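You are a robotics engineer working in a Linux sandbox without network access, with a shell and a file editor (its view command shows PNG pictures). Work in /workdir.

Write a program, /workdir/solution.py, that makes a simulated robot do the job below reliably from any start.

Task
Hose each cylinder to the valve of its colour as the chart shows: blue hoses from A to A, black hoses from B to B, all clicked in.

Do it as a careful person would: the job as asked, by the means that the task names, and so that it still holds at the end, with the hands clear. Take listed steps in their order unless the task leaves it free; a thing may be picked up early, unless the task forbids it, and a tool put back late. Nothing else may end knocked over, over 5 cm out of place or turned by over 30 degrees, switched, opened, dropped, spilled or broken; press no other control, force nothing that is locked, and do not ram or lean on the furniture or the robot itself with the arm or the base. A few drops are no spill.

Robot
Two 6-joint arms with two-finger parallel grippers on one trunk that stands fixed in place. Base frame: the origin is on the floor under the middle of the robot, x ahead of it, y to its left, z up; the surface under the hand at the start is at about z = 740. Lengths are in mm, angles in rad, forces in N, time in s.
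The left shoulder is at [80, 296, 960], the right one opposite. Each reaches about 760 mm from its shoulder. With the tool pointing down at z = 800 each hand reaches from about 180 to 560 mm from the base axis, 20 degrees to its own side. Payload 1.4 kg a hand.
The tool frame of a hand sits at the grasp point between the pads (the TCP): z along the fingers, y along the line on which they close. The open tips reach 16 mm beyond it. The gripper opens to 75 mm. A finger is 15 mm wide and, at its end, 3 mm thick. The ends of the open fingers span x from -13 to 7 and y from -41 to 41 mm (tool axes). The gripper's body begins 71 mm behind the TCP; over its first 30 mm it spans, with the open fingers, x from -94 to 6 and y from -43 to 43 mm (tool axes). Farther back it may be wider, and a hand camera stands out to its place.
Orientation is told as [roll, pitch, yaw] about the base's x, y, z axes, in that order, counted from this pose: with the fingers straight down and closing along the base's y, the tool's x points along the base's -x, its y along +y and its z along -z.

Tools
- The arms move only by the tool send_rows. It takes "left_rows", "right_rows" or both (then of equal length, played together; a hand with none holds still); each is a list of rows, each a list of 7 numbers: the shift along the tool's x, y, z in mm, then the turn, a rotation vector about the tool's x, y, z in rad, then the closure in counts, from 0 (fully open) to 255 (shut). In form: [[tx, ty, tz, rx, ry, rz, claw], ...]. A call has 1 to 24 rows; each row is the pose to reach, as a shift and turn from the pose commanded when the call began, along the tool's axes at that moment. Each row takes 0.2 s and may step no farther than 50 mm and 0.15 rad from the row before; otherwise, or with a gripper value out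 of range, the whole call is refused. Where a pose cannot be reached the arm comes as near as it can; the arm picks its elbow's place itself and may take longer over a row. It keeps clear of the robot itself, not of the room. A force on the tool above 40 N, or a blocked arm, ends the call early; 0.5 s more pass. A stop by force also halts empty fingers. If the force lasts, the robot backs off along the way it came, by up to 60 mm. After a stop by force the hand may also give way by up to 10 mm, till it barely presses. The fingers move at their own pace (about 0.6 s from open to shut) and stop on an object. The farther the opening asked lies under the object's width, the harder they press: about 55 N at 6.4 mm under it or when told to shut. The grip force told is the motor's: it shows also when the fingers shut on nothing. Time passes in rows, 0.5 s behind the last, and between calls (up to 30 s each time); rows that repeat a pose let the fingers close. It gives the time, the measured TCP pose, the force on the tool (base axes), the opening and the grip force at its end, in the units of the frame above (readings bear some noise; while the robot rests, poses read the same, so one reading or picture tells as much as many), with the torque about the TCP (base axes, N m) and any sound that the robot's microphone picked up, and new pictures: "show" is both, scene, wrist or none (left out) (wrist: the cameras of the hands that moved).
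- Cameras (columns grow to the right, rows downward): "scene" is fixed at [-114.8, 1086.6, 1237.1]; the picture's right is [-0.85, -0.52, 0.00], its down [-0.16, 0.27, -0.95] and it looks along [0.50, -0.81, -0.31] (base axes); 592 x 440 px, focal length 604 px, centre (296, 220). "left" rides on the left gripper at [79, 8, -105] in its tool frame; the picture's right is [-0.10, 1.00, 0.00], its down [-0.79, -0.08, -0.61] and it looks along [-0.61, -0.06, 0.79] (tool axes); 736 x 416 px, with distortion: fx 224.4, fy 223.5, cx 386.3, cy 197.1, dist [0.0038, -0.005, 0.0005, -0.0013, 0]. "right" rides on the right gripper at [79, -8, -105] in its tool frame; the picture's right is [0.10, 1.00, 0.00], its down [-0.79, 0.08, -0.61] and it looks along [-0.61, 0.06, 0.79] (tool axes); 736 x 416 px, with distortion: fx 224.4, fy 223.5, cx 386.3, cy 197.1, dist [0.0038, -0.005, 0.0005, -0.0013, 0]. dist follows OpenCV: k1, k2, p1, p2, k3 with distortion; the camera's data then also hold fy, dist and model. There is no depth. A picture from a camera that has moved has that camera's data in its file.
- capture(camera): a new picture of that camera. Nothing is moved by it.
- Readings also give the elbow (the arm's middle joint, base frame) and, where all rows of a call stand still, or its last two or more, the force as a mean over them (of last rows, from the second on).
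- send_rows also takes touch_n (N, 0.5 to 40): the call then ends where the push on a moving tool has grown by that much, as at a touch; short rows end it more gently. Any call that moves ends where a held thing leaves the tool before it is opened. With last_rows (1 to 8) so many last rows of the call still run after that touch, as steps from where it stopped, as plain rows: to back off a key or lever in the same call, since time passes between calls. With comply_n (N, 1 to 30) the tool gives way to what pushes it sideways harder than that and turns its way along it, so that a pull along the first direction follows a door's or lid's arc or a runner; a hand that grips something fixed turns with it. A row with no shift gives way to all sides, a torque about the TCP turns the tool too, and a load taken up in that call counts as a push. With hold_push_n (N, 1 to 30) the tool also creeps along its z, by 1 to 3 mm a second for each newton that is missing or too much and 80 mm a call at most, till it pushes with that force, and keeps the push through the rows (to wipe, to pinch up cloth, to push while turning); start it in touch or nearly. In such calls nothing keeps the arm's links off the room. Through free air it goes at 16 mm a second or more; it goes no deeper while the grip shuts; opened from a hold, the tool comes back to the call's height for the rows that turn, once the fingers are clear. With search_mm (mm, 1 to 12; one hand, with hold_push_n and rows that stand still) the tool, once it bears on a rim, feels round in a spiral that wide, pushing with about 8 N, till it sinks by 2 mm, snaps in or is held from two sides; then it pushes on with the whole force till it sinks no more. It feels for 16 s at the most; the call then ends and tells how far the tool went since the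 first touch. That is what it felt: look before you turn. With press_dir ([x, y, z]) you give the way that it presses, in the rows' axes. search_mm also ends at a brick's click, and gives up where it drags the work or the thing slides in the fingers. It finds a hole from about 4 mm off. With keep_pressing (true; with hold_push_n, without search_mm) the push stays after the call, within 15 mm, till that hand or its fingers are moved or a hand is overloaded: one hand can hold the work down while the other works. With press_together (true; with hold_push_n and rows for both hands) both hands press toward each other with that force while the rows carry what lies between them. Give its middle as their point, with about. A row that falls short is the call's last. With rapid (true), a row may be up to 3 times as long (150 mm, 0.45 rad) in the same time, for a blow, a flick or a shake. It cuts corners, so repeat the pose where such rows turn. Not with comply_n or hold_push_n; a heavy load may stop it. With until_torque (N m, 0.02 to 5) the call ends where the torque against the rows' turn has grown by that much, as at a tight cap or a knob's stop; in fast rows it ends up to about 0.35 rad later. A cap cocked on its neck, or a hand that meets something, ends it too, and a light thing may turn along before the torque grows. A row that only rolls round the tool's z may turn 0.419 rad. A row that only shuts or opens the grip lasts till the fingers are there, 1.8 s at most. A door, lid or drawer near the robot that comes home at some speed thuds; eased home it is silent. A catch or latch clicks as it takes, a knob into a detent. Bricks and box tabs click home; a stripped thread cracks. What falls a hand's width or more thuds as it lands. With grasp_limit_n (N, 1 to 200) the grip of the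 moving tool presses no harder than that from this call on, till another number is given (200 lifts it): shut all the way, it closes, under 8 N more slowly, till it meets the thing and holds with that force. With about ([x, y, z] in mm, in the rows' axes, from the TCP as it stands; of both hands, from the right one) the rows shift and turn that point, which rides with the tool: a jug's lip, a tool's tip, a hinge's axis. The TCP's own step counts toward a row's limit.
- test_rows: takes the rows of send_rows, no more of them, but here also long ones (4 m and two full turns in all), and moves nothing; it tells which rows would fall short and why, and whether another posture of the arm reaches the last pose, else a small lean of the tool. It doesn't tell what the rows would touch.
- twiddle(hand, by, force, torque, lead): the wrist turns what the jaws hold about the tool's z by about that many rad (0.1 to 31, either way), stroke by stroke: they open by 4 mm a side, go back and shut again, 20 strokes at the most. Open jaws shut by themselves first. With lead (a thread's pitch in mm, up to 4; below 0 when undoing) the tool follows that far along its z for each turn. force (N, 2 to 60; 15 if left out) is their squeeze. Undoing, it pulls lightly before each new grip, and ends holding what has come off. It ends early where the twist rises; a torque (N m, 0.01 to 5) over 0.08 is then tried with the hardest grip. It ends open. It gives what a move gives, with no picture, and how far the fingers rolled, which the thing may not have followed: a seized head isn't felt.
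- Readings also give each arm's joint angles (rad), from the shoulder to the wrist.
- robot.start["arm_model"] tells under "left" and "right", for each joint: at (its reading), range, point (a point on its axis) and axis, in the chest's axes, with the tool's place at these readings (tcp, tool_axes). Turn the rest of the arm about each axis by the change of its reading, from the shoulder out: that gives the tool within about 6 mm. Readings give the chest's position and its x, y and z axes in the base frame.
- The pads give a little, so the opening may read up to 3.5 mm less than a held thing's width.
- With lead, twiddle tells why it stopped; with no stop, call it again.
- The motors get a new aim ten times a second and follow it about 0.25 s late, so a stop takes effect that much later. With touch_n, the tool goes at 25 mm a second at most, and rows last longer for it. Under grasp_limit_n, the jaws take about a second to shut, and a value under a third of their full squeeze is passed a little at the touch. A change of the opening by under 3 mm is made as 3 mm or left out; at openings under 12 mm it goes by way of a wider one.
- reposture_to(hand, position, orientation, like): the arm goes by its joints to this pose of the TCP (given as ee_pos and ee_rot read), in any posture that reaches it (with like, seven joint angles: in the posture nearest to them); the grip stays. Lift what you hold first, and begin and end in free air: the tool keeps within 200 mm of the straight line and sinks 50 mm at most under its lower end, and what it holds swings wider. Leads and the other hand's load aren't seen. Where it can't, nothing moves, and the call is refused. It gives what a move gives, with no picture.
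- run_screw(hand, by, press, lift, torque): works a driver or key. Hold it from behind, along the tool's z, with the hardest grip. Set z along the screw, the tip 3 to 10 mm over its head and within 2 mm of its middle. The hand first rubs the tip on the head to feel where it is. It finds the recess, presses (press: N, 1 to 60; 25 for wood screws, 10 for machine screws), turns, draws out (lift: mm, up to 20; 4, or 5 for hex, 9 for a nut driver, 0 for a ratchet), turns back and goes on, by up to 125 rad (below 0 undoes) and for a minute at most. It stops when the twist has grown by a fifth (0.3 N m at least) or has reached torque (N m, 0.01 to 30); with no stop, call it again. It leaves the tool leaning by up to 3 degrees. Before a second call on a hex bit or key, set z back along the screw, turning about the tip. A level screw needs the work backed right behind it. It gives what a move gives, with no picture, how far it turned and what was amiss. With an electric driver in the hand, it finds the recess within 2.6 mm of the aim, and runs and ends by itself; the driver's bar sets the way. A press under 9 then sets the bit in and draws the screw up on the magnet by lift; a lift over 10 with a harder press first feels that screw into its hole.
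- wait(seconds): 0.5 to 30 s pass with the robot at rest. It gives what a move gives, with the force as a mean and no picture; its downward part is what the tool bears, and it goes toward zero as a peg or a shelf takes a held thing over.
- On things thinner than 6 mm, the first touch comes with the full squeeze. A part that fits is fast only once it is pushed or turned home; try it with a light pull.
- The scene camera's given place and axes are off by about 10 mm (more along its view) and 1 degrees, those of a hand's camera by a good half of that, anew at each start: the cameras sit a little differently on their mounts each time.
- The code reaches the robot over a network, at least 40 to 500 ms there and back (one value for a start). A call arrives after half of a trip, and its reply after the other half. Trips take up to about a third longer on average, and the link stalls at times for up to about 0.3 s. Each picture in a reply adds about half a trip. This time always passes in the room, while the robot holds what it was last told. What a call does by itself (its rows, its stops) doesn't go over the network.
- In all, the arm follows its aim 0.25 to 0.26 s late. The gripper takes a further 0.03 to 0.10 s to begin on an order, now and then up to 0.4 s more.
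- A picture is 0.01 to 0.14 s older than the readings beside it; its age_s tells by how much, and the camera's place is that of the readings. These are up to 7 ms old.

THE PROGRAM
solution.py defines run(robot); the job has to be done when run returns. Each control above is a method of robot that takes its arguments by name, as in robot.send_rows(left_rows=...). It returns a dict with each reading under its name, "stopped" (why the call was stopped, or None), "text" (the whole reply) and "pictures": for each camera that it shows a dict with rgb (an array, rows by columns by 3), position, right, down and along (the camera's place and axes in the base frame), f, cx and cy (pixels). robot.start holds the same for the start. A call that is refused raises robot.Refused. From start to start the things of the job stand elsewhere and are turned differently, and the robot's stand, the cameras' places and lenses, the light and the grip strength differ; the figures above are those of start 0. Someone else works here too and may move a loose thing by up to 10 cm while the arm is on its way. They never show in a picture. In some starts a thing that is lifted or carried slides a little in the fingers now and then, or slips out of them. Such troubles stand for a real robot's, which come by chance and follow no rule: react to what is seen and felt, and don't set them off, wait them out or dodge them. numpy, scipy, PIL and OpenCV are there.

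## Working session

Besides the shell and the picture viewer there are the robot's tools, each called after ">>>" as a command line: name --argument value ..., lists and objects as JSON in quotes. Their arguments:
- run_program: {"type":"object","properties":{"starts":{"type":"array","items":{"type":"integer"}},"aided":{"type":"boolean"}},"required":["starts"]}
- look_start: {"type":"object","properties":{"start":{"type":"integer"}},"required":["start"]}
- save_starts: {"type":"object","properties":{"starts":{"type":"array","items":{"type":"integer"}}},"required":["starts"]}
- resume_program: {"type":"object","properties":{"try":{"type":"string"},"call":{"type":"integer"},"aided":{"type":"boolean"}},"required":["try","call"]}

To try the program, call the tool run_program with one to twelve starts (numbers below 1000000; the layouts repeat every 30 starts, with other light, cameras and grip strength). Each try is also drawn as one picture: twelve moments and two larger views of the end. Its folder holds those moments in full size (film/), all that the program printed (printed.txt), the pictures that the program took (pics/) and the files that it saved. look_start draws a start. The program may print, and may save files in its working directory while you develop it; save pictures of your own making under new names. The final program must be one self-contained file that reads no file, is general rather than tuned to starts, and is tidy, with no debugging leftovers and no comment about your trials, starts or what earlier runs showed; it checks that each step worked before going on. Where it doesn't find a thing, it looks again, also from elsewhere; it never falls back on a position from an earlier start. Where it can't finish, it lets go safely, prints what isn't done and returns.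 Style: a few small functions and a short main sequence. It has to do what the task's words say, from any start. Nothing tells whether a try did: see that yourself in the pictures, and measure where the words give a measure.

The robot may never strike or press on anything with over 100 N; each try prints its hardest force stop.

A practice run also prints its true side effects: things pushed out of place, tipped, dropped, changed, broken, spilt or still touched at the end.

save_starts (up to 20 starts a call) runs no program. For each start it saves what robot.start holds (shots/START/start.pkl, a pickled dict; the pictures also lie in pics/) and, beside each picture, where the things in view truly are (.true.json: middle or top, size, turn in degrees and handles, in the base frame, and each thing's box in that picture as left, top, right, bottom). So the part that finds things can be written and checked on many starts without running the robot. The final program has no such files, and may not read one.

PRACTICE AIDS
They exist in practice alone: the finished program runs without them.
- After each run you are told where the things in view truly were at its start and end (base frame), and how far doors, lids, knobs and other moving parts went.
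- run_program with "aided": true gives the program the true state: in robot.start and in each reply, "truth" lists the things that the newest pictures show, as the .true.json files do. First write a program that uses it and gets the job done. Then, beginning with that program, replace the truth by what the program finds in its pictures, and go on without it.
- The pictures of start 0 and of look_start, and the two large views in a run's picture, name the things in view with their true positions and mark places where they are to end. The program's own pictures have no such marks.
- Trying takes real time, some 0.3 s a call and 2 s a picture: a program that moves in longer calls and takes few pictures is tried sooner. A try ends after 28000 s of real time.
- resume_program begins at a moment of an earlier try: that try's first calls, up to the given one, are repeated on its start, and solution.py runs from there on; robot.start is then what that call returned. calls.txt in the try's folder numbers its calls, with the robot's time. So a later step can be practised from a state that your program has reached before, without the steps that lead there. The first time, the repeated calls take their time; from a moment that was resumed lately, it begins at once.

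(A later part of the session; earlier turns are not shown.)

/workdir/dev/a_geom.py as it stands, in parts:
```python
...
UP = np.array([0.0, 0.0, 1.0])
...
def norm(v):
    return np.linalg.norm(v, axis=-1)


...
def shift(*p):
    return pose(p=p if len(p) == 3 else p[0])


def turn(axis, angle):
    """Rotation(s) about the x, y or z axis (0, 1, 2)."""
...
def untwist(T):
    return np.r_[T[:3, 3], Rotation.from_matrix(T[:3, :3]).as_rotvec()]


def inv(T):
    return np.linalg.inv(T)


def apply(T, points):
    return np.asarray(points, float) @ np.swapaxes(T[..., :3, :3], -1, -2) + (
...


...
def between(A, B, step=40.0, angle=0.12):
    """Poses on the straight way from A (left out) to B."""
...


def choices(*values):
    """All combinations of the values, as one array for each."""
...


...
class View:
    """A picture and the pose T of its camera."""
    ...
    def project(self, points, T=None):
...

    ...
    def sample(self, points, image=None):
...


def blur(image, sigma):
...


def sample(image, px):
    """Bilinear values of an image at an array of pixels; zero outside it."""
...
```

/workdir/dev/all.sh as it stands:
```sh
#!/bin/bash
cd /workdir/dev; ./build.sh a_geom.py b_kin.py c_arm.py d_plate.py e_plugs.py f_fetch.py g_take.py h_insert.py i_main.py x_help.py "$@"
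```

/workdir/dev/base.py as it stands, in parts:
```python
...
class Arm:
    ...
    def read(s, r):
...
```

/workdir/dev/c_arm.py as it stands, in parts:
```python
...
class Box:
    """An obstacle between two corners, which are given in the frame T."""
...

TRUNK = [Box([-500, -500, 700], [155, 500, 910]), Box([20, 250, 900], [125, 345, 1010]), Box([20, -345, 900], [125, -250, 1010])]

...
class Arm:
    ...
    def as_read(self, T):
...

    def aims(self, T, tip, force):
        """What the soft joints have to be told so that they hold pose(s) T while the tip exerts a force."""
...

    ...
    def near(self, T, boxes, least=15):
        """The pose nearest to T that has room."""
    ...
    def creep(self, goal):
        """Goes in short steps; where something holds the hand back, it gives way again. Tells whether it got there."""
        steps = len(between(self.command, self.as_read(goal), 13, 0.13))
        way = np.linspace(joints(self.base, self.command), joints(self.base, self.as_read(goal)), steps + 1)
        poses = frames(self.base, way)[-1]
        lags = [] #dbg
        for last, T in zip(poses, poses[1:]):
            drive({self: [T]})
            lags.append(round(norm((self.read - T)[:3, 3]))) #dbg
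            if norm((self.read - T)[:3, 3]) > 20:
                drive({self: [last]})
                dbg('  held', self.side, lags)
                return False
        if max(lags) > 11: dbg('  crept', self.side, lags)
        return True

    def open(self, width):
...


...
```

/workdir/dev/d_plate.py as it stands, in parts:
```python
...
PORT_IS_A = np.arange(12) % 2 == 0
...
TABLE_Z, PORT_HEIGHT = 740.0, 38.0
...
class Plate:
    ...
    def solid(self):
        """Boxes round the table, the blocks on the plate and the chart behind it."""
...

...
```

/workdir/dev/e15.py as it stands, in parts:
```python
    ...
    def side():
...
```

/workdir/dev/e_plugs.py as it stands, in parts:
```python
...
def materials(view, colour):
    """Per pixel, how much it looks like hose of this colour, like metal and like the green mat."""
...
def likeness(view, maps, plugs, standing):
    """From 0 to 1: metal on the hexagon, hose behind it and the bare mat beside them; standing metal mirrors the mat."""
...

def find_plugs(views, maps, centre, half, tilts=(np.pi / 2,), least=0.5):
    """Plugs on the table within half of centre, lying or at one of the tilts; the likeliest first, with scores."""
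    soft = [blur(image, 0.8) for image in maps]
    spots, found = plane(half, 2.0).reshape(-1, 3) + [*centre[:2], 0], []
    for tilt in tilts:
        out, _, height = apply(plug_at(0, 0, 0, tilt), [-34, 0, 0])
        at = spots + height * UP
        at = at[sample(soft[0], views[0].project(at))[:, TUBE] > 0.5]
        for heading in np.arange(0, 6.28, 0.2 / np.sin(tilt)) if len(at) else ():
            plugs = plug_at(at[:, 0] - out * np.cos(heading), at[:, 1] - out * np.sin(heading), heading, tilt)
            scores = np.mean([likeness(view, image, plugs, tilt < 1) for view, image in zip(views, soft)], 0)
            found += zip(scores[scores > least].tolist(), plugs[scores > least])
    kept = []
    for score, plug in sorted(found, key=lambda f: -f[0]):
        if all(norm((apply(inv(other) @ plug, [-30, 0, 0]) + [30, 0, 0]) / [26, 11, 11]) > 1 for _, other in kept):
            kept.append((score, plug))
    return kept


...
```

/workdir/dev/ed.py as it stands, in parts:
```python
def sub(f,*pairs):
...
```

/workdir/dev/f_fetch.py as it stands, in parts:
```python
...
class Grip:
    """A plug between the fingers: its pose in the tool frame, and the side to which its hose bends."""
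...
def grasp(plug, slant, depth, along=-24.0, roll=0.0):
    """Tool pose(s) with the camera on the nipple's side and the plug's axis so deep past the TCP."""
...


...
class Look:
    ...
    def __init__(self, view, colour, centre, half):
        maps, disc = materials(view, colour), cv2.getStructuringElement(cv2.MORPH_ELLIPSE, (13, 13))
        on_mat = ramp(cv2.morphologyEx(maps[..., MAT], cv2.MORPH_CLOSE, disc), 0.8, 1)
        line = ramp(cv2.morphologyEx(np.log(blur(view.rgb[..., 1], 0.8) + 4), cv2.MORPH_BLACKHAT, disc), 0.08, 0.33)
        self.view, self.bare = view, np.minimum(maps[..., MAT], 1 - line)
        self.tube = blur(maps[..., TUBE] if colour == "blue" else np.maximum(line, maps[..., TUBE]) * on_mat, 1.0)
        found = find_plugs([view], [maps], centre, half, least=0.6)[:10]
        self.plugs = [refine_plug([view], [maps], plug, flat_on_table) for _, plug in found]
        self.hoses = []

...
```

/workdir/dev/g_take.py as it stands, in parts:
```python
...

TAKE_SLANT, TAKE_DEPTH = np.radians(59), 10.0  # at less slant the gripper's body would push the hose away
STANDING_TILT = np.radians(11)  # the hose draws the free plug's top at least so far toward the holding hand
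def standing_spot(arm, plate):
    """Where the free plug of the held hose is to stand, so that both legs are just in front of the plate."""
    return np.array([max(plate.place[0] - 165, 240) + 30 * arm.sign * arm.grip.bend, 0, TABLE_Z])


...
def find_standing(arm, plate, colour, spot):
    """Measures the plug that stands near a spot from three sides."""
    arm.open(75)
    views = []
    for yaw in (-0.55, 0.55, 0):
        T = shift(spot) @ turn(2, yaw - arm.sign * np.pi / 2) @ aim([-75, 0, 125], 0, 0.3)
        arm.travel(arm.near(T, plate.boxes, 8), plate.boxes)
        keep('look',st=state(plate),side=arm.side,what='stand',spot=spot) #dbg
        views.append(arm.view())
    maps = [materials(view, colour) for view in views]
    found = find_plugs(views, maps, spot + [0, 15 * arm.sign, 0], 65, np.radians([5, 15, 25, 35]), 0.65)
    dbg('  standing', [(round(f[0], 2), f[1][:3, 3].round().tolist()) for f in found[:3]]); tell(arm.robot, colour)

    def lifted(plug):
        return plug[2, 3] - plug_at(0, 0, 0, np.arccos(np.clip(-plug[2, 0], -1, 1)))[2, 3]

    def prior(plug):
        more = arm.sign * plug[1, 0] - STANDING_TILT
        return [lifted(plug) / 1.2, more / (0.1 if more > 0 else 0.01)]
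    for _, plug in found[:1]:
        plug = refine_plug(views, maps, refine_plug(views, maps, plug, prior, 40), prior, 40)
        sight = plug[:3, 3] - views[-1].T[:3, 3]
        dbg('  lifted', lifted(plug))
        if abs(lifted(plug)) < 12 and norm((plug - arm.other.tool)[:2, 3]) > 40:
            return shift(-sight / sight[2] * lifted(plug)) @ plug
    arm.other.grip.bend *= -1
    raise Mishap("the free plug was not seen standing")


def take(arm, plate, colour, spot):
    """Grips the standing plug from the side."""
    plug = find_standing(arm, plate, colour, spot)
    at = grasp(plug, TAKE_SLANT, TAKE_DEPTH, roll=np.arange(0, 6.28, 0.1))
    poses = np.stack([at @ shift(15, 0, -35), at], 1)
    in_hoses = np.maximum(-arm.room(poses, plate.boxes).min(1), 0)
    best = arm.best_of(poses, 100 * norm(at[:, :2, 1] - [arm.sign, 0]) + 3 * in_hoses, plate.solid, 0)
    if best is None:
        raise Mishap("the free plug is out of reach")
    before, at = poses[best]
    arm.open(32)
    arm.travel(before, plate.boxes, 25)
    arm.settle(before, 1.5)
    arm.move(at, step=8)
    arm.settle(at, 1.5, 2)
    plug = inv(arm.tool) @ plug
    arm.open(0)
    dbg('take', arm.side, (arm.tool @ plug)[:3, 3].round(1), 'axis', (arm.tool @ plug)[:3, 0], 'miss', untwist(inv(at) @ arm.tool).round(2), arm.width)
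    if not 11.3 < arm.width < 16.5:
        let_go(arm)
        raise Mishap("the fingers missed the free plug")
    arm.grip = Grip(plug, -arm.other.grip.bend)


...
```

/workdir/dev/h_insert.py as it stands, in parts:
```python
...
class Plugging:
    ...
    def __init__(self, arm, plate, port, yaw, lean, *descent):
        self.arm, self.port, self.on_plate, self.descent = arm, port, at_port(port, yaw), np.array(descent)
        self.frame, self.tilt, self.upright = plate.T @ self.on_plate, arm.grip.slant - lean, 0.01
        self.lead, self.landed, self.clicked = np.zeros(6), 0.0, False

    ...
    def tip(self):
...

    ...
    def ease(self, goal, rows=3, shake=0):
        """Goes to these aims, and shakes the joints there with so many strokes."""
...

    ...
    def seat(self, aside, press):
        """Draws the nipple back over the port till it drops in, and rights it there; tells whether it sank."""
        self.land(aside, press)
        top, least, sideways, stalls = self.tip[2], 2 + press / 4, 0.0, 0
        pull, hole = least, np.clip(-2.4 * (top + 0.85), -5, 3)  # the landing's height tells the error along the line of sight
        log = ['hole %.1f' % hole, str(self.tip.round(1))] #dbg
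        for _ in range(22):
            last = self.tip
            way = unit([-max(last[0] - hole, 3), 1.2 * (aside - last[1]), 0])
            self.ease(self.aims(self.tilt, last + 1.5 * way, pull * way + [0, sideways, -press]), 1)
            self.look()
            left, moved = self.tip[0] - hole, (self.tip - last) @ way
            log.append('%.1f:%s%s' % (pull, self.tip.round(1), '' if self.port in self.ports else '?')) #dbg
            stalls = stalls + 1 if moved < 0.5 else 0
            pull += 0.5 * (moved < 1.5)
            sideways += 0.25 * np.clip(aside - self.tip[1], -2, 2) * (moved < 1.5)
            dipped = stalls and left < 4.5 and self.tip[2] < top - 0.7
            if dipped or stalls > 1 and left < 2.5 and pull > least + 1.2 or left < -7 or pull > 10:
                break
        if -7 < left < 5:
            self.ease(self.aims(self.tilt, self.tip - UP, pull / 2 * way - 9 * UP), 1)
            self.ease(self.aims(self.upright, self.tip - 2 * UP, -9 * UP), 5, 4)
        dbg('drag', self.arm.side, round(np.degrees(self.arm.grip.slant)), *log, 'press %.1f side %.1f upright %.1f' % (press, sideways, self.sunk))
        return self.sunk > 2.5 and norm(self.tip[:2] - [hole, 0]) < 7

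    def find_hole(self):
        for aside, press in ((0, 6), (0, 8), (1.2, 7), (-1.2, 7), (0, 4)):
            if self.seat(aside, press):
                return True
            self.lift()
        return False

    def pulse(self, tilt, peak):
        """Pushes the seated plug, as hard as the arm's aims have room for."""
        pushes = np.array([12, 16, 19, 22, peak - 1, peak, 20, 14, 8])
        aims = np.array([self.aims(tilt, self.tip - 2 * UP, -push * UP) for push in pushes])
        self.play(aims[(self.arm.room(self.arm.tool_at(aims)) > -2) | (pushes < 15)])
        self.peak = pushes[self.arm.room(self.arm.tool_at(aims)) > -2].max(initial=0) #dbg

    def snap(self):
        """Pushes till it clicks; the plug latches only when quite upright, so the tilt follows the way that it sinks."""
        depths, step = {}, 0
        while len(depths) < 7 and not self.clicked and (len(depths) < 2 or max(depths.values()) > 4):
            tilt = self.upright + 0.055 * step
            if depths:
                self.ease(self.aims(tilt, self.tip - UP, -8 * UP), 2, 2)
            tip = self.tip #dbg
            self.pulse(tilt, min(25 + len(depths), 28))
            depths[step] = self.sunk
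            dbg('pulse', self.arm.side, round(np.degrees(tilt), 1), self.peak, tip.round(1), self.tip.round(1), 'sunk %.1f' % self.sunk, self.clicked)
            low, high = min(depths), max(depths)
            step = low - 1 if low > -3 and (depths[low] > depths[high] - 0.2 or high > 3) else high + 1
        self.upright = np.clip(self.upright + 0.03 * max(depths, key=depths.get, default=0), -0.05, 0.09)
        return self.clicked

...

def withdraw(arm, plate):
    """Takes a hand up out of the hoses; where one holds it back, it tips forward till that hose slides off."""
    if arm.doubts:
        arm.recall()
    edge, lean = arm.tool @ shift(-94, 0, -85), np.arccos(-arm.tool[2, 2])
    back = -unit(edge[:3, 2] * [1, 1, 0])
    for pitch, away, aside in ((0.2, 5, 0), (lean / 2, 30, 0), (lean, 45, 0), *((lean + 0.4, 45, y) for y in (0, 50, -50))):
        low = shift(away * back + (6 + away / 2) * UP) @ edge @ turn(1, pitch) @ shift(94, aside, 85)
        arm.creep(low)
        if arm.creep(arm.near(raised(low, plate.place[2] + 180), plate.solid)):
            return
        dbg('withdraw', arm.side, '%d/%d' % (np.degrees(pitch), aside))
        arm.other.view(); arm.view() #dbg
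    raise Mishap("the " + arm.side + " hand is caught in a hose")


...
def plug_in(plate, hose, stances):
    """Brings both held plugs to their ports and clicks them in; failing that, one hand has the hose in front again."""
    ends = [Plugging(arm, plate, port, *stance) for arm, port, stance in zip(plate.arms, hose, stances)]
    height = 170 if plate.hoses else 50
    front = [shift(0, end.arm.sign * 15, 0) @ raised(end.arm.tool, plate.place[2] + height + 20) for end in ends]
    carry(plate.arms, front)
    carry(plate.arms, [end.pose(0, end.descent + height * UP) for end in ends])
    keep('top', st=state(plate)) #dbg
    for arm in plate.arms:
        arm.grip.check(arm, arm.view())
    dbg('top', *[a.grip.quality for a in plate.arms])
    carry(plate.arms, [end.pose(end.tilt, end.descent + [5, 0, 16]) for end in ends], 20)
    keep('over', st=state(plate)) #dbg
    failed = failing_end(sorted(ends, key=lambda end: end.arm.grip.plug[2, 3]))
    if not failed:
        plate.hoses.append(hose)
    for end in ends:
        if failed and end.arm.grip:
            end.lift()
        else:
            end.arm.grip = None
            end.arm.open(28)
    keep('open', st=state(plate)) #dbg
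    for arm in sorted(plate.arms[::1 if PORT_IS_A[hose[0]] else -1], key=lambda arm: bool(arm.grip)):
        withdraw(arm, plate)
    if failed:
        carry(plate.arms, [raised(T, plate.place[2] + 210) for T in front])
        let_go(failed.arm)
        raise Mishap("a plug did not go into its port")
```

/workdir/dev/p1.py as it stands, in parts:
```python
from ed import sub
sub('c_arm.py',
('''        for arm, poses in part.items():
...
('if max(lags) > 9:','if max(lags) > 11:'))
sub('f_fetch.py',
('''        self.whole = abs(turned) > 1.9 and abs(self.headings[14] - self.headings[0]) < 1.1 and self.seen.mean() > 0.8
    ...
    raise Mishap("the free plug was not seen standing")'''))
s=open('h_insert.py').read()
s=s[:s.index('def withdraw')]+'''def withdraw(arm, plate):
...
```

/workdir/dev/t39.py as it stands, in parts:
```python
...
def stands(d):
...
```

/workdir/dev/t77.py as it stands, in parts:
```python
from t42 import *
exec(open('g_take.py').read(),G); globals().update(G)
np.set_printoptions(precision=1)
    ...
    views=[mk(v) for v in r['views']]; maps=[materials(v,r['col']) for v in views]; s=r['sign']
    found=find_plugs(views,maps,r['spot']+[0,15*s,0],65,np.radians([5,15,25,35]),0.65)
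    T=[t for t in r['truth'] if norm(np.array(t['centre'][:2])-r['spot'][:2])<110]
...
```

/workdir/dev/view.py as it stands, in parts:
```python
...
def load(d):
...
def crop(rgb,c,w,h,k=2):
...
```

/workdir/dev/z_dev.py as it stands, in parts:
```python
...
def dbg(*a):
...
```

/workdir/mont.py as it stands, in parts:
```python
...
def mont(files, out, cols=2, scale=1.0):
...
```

View /workdir/v/m.png

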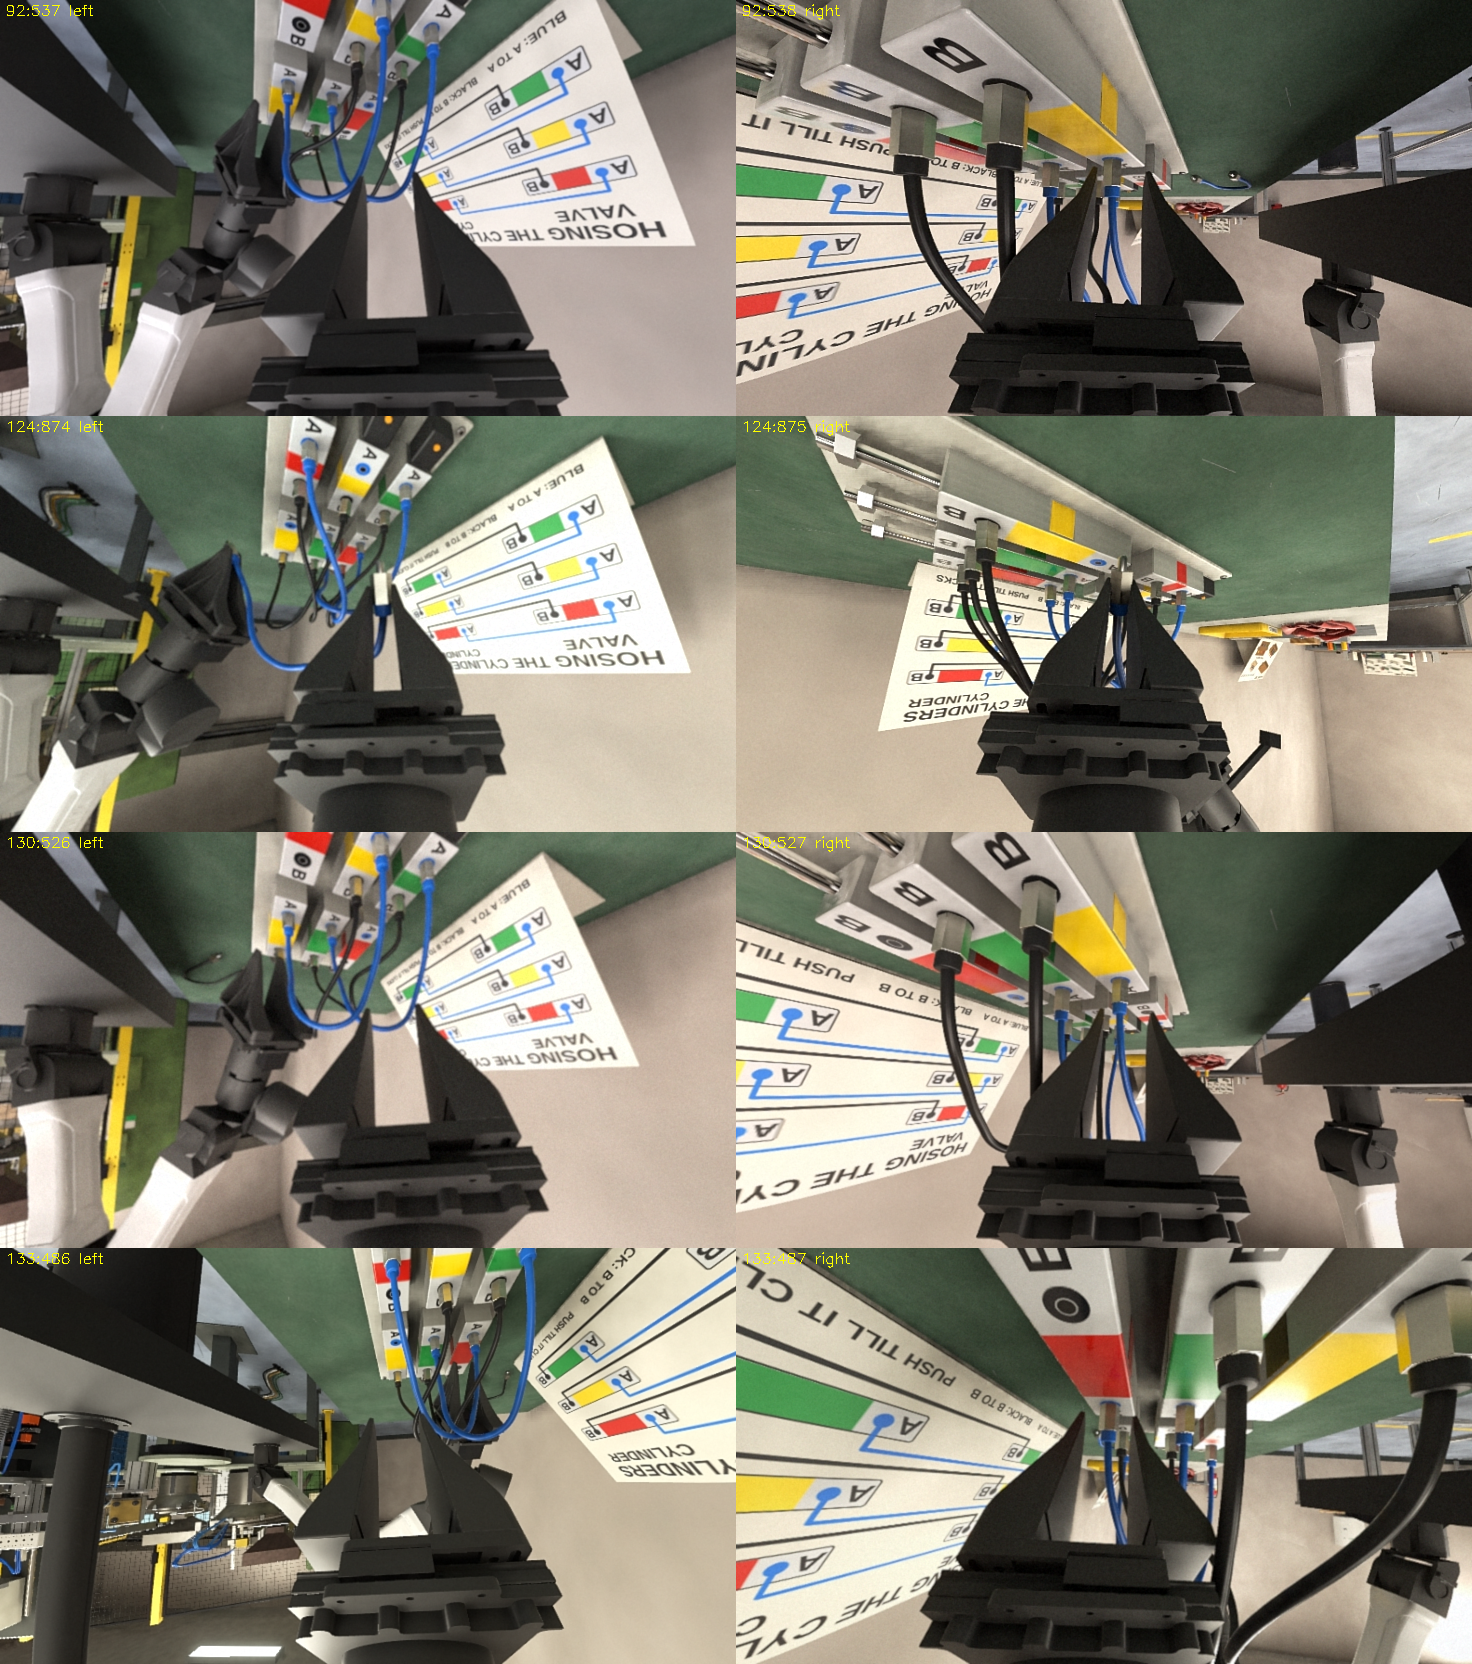

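```bash
cd /workdir; cp -r dev dev_bak_053; cd dev; cat ed.py; cat > e1.py <<'E'
from ed import sub
sub('c_arm.py',
('Box([-500, -500, 700], [155, 500, 910])','Box([-500, -500, 700], [157, 500, 930])'),
('''        steps = len(between(self.command, self.as_read(goal), 13, 0.13))''','''        steps = len(between(self.command, self.as_read(goal), 11, 0.11))'''),
('''            lags.append(round(norm((self.read - T)[:3, 3]))) #dbg
            if norm((self.read - T)[:3, 3]) > 20:''','''            lags.append('%.0f/%.0f' % (norm((self.read - T)[:3, 3]), self.force[2])) #dbg
            if norm((self.read - T)[:3, 3]) > 20 or self.force[2] < -7.5:'''),
('''        if max(lags) > 11: dbg('  crept', self.side, lags)''','''        if max(int(l.split('/')[0]) for l in lags) > 11: dbg('  crept', self.side, *lags)'''),
("dbg('  held', self.side, lags)","dbg('  held', self.side, *lags)"))
sub('e_plugs.py',
('''def find_plugs(views, maps, centre, half, tilts=(np.pi / 2,), least=0.5):
    """Plugs on the table within half of centre, lying or at one of the tilts; the likeliest first, with scores."""''',
'''def find_plugs(views, maps, centre, half, least, tilts=(np.pi / 2,), headings=(0, 2 * np.pi)):
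    """Plugs on the table within half of centre, lying or at one of the tilts; the likeliest first, with scores."""'''),
("np.arange(0, 6.28, 0.2 / np.sin(tilt))","np.arange(*headings, 0.2 / np.sin(tilt))"))
sub('f_fetch.py',("centre, half, least=0.6)","centre, half, 0.6)"))
sub('g_take.py',
("np.radians(59), 10.0","np.radians(59), 7.0"),
('''    return np.array([max(plate.place[0] - 165, 240) + 30 * arm.sign * arm.grip.bend, 0, TABLE_Z])''',
'''    farther = arm.sign * arm.grip.bend
    return np.array([max(plate.place[0] - 165 + 30 * farther, 250 + 20 * farther), 0, TABLE_Z])'''),
("65, np.radians([5, 15, 25, 35]), 0.65)","65, 0.65, np.radians([7, 15, 25, 35]),\n                       arm.sign * np.pi / 2 + np.array([-1.5, 1.6]))"),
('''    """Grips the standing plug from the side."""
    plug = find_standing(arm, plate, colour, spot)
    at = grasp(plug, TAKE_SLANT, TAKE_DEPTH, roll=np.arange(0, 6.28, 0.1))
''','''    """Grips the standing plug from the side; where room is short, the closing fingers right it sideways."""
    plug = find_standing(arm, plate, colour, spot)
    middle, (righted, roll) = apply(plug, [-24, 0, 0]), choices((0, 0.5, 1), np.arange(0, 6.28, 0.1))
    plugs = shift(middle) @ turn(1, righted * np.clip(plug[0, 0], -0.25, 0.25)) @ shift(-middle) @ plug
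    at = grasp(plugs, TAKE_SLANT, TAKE_DEPTH, roll=roll)
'''),
("100 * norm(at[:, :2, 1] - [arm.sign, 0]) + 3 * in_hoses, plate.solid, 0)","100 * norm(at[:, :2, 1] - [arm.sign, 0]) + 3 * in_hoses + 8 * righted, plate.solid, 2)"),
("    plug = inv(arm.tool) @ plug\n","    plug = inv(arm.tool) @ plugs[best]\n"),
("untwist(inv(at) @ arm.tool).round(2), arm.width)","untwist(inv(at) @ arm.tool).round(2), righted[best], arm.width)"))
sub('h_insert.py',
('''            dipped = stalls and left < 4.5 and self.tip[2] < top - 0.7
''','''            dipped = stalls and left < 4.5 and self.tip[2] < top - 0.7
            if self.arm.doubts == 3:
                dbg('drag', self.arm.side, round(np.degrees(self.arm.grip.slant)), *log, 'STOPPED 0')
                return False
'''),
('''            self.ease(self.aims(self.upright, self.tip - 2 * UP, -9 * UP), 5, 4)
''','''            self.ease(self.aims(self.upright, self.tip - 2 * UP, -9 * UP), 5, 4)
            if 1 < self.sunk < 3:
                self.pulse(self.upright, 17)
'''),
("((0, 6), (0, 8), (1.2, 7), (-1.2, 7), (0, 4))","((0, 4), (0, 6), (1.2, 5), (-1.2, 5), (0, 7))"),
("np.array([12, 16, 19, 22, peak - 1, peak, 20, 14, 8])","np.minimum([12, 16, 19, 22, peak - 1, peak, 20, 14, 8], peak)"),
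("(depths[low] > depths[high] - 0.2 or high > 3)","(depths[low] + 0.5 * low >= depths[high] + 0.5 * high or high > 3)"),
("arm.grip.slant - lean, 0.01","arm.grip.slant - lean, 0.012"),
('''def withdraw(arm, plate):
    """Takes a hand up out of the hoses; where one holds it back, it tips forward till that hose slides off."""
''','''def withdraw(arm, plate, side):
    """Takes a hand out from under the hoses toward a side and up; where one holds it, it tips forward till that slides off."""
'''),
('''    for pitch, away, aside in ((0.2, 5, 0), (lean / 2, 30, 0), (lean, 45, 0), *((lean + 0.4, 45, y) for y in (0, 50, -50))):
        low = shift(away * back + (6 + away / 2) * UP) @ edge @ turn(1, pitch) @ shift(94, aside, 85)
        arm.creep(low)
''','''
    def tipped(pitch, away, aside):
        return shift(away * back + (6 + away / 2) * UP) @ edge @ turn(1, pitch) @ shift(94, aside, 85)
    arm.creep(tipped(0.2, 5, 0))
    for pitch, away, aside in ((0.2, 10, 45 * side), (lean / 2, 30, 70 * side), (lean, 45, 70 * side),
                               *((lean + 0.4, 45, y) for y in (70 * side, 50, -50))):
        low = arm.near(tipped(pitch, away, aside), plate.solid[2:], 3)
        arm.creep(low)
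'''),
('''    for arm in sorted(plate.arms[::1 if PORT_IS_A[hose[0]] else -1], key=lambda arm: bool(arm.grip)):
        withdraw(arm, plate)
''','''    for end in sorted(ends[::1 if PORT_IS_A[hose[0]] else -1], key=lambda end: bool(end.arm.grip)):
        withdraw(end.arm, plate, np.sign(end.descent[1]))
'''))
E
python3 e1.py
sed -i "s/found=find_plugs(views,maps,r\['spot'\]+\[0,15\*s,0\],65,np.radians(\[5,15,25,35\]),0.65)/found=find_plugs(views,maps,r['spot']+[0,15*s,0],65,0.65,np.radians([7,15,25,35]),s*np.pi\/2+np.array([-1.5,1.6]))/" t77.py; python3 t77.py; python3 t25.py 053 136:429,442 71:94,109,122,792
```

```text
def sub(f,*pairs):
    s=open(f).read()
    for a,b in pairs:
        assert s.count(a)==1,(f,a,s.count(a))
        s=s.replace(a,b)
    open(f,'w').write(s)
136 427 none 11
136 440 none 10
71 92 none None
71 107 none 11
71 120 none None
71 462 blue true 37 score 0.82 grid 35 | 14 y0.19 x0.16 lift -1.9 | 31 y0.45 x0.26 lift -0.8
71 582 blue true 38 score 0.82 grid 35 | 16 y0.19 x0.19 lift -2.3 | 28 y0.36 x0.31 lift -1.7
71 595 blue true 38 score 0.81 grid 35 | 16 y0.19 x0.20 lift -2.2 | 32 y0.45 x0.27 lift 0.0
71 608 blue true 38 score 0.81 grid 35 | 17 y0.20 x0.23 lift -3.5 | 32 y0.47 x0.25 lift -0.7
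71 687 blue true 38 score 0.81 grid 35 | 21 y0.19 x0.30 lift -4.1 | 33 y0.33 x0.44 lift -1.9
71 700 blue true 38 score 0.82 grid 35 | 17 y0.19 x0.22 lift -2.1 | 26 y0.29 x0.32 lift -2.7
71 768 black true 14 score 0.73 grid 25 | 13 y0.19 x0.11 lift -0.7 | 37 y0.30 x-0.52 lift -0.2
71 790 black true 15 score 0.74 grid 35 | 15 y0.19 x0.16 lift -7.7 | 67 y0.86 x0.34 lift -0.7
71 803 black true 12 score 0.77 grid 25 | 12 y0.19 x0.06 lift -5.6 | 40 y0.61 x0.17 lift -0.6
0 tilt err [-1.6 -0.7  0.3  1.1  1.9  3.3 11.5] lift [-7.7 -1.   1.5  4.3  7.8]
1 tilt err [-1.2 -0.5  0.5  1.2  2.   7.5 51.9] lift [-1.6 -0.5  1.5  4.4  7.7]
score [0.7 0.8 0.8 0.9]
136 428 [([211, -3, 759], 7), ([269, -35, 793], 5)]
136 441 [([184, -8, 765], 9), ([205, -37, 792], 5)]
71 93 [([346, 14, 789], 16), ([291, 27, 793], 1)]
71 108 [([264, 56, 758], 11)]
71 121 [([325, 36, 789], 16), ([290, 28, 793], 1)]
71 791 [([223, 202, 755], 96), ([255, -64, 752], 53), ([225, -9, 755], 40), ([456, 42, 787], 2), ([400, -139, 788], 3), ([219, 4, 758], 12), ([286, -49, 794], 3)]
```

View /workdir/v/m.png

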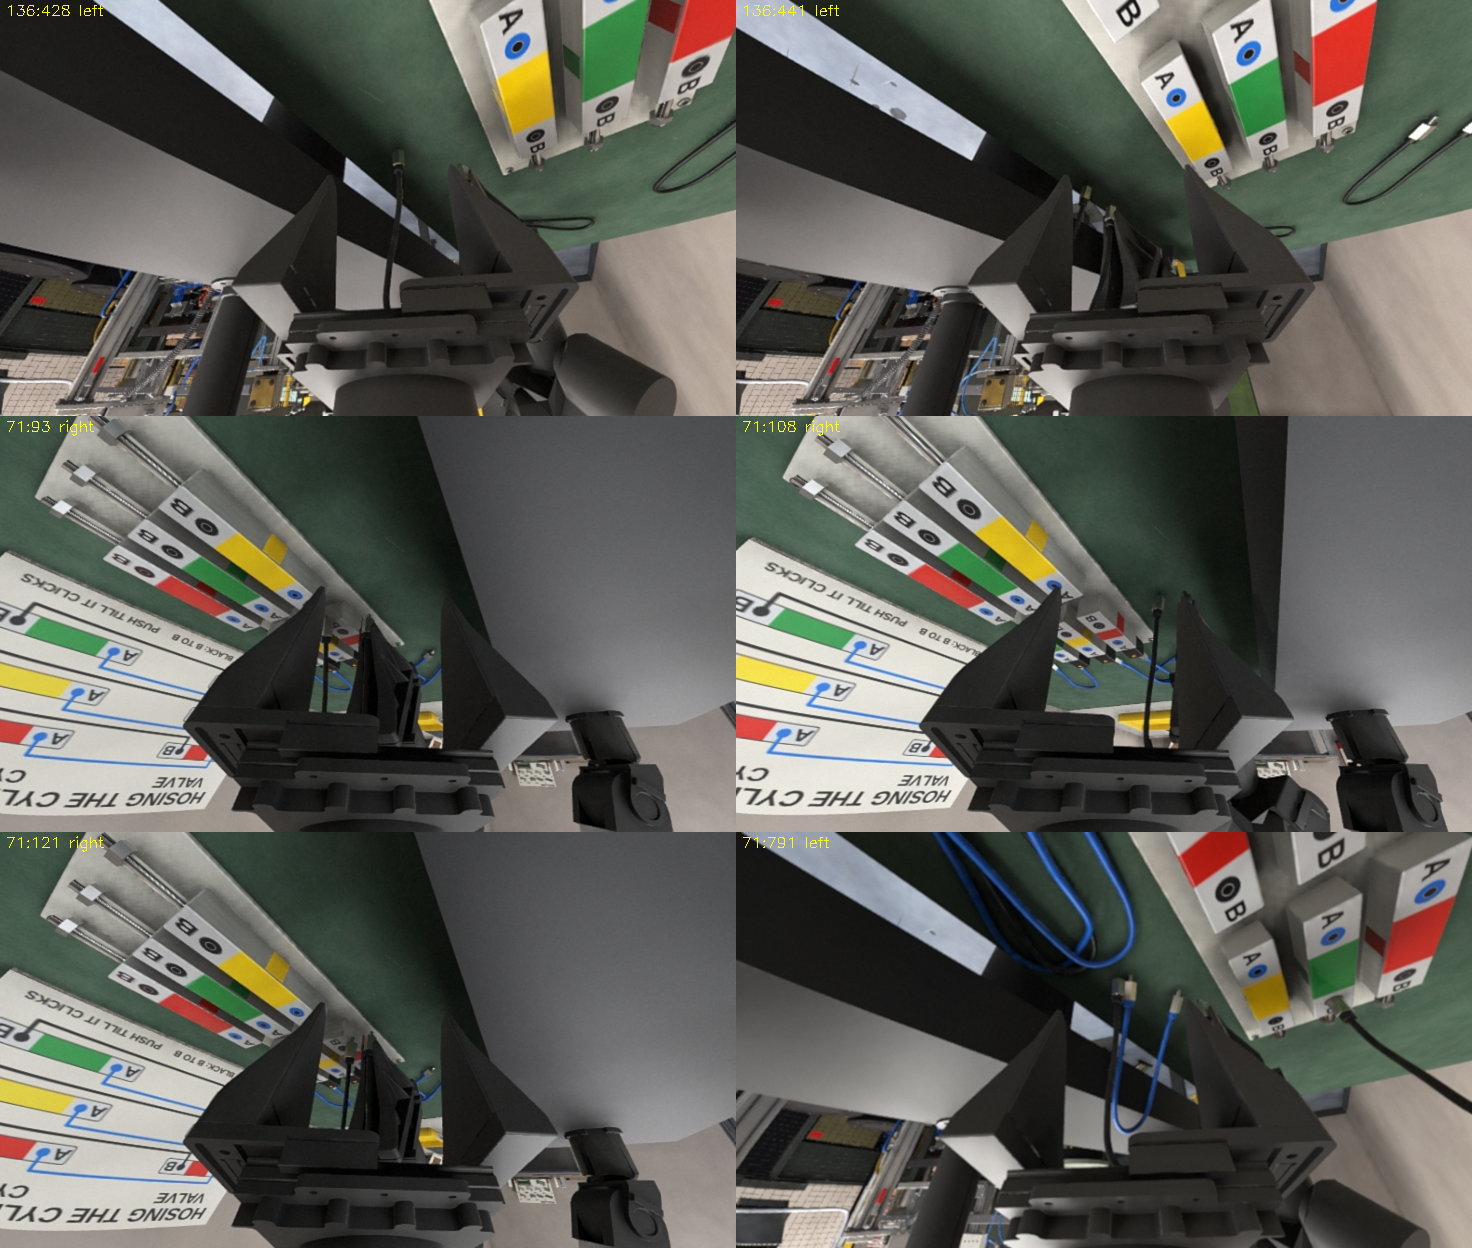

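```bash
cd /workdir/dev; python3 - <<'E'
from ed import sub
sub('g_take.py',("Grip(plug, -arm.other.grip.bend)","Grip(plug, arm.other.grip.bend)"),("spot + [0, 15 * arm.sign, 0], 65,","spot, 75,"))
E
cat > t97.py <<'E'
from t42 import *
exec(open('g_take.py').read(),G); globals().update(G)
rows=pickle.load(open('/workdir/v/stands.pkl','rb'))
def mk(v):
    w=View(dict(rgb=v['rgb'],f=1,cx=0,cy=0),v['T']); w.K=v['K']; w.dist=v['dist']; return w
ims=[]
for r in rows:
    if (r['d'][9:],r['n']) not in (('136',427),('71',107),('136',412),('136',414),('136',413),('71',768)): continue
    views=[mk(v) for v in r['views']]; maps=[materials(v,r['col']) for v in views]; s=r['sign']
    f=find_plugs(views,maps,r['spot'],75,0.4,np.radians([7,15,25,35]),s*np.pi/2+np.array([-1.5,1.6]))
    print(r['d'],r['n'],[(round(a,2),p[:3,3].round(),[likeness(v,blur(m,0.8),p[None],True).round(2)[0] for v,m in zip(views,maps)]) for a,p in f[:2]])
    for v,m in zip(views,maps):
        c=v.project(apply(f[0][1],[-30,0,0])); print('  rgb',sample(v.rgb,c+[[-20,0],[20,0],[0,25]]).round().tolist())
        ims+= [crop(v.rgb*1.8,c,80,100,3),crop(m*255,c,80,100,3)]
mont(ims,'/workdir/v/m.png',6)
E
python3 t97.py
```

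```text
053_start136 427 [(0.63, array([213.,   0., 741.]), [np.float32(0.54), np.float32(0.71), np.float32(0.65)]), (0.57, array([288., -67., 741.]), [np.float32(0.53), np.float32(0.5), np.float32(0.68)])]
  rgb [[16.0, 21.0, 15.0], [44.0, 56.0, 44.0], [36.0, 34.0, 29.0]]
  rgb [[25.0, 31.0, 23.0], [52.0, 66.0, 53.0], [17.0, 22.0, 19.0]]
  rgb [[21.0, 25.0, 19.0], [51.0, 63.0, 51.0], [30.0, 38.0, 29.0]]
053_start71 107 [(0.87, array([242.,  59., 741.]), [np.float32(0.88), np.float32(0.84), np.float32(0.9)]), (0.62, array([263.,  74., 741.]), [np.float32(0.68), np.float32(0.55), np.float32(0.64)])]
  rgb [[38.0, 48.0, 40.0], [41.0, 47.0, 40.0], [16.0, 21.0, 19.0]]
  rgb [[38.0, 49.0, 40.0], [44.0, 55.0, 46.0], [36.0, 45.0, 37.0]]
  rgb [[39.0, 51.0, 42.0], [44.0, 58.0, 49.0], [51.0, 64.0, 53.0]]
053_start71 768 [(0.73, array([194.,  31., 741.]), [np.float32(0.66), np.float32(0.81), np.float32(0.71)]), (0.67, array([217.,  42., 741.]), [np.float32(0.67), np.float32(0.63), np.float32(0.71)])]
  rgb [[15.0, 19.0, 15.0], [138.0, 130.0, 118.0], [15.0, 19.0, 15.0]]
  rgb [[18.0, 23.0, 18.0], [37.0, 48.0, 38.0], [31.0, 36.0, 37.0]]
  rgb [[14.0, 19.0, 14.0], [125.0, 120.0, 105.0], [23.0, 23.0, 24.0]]
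```

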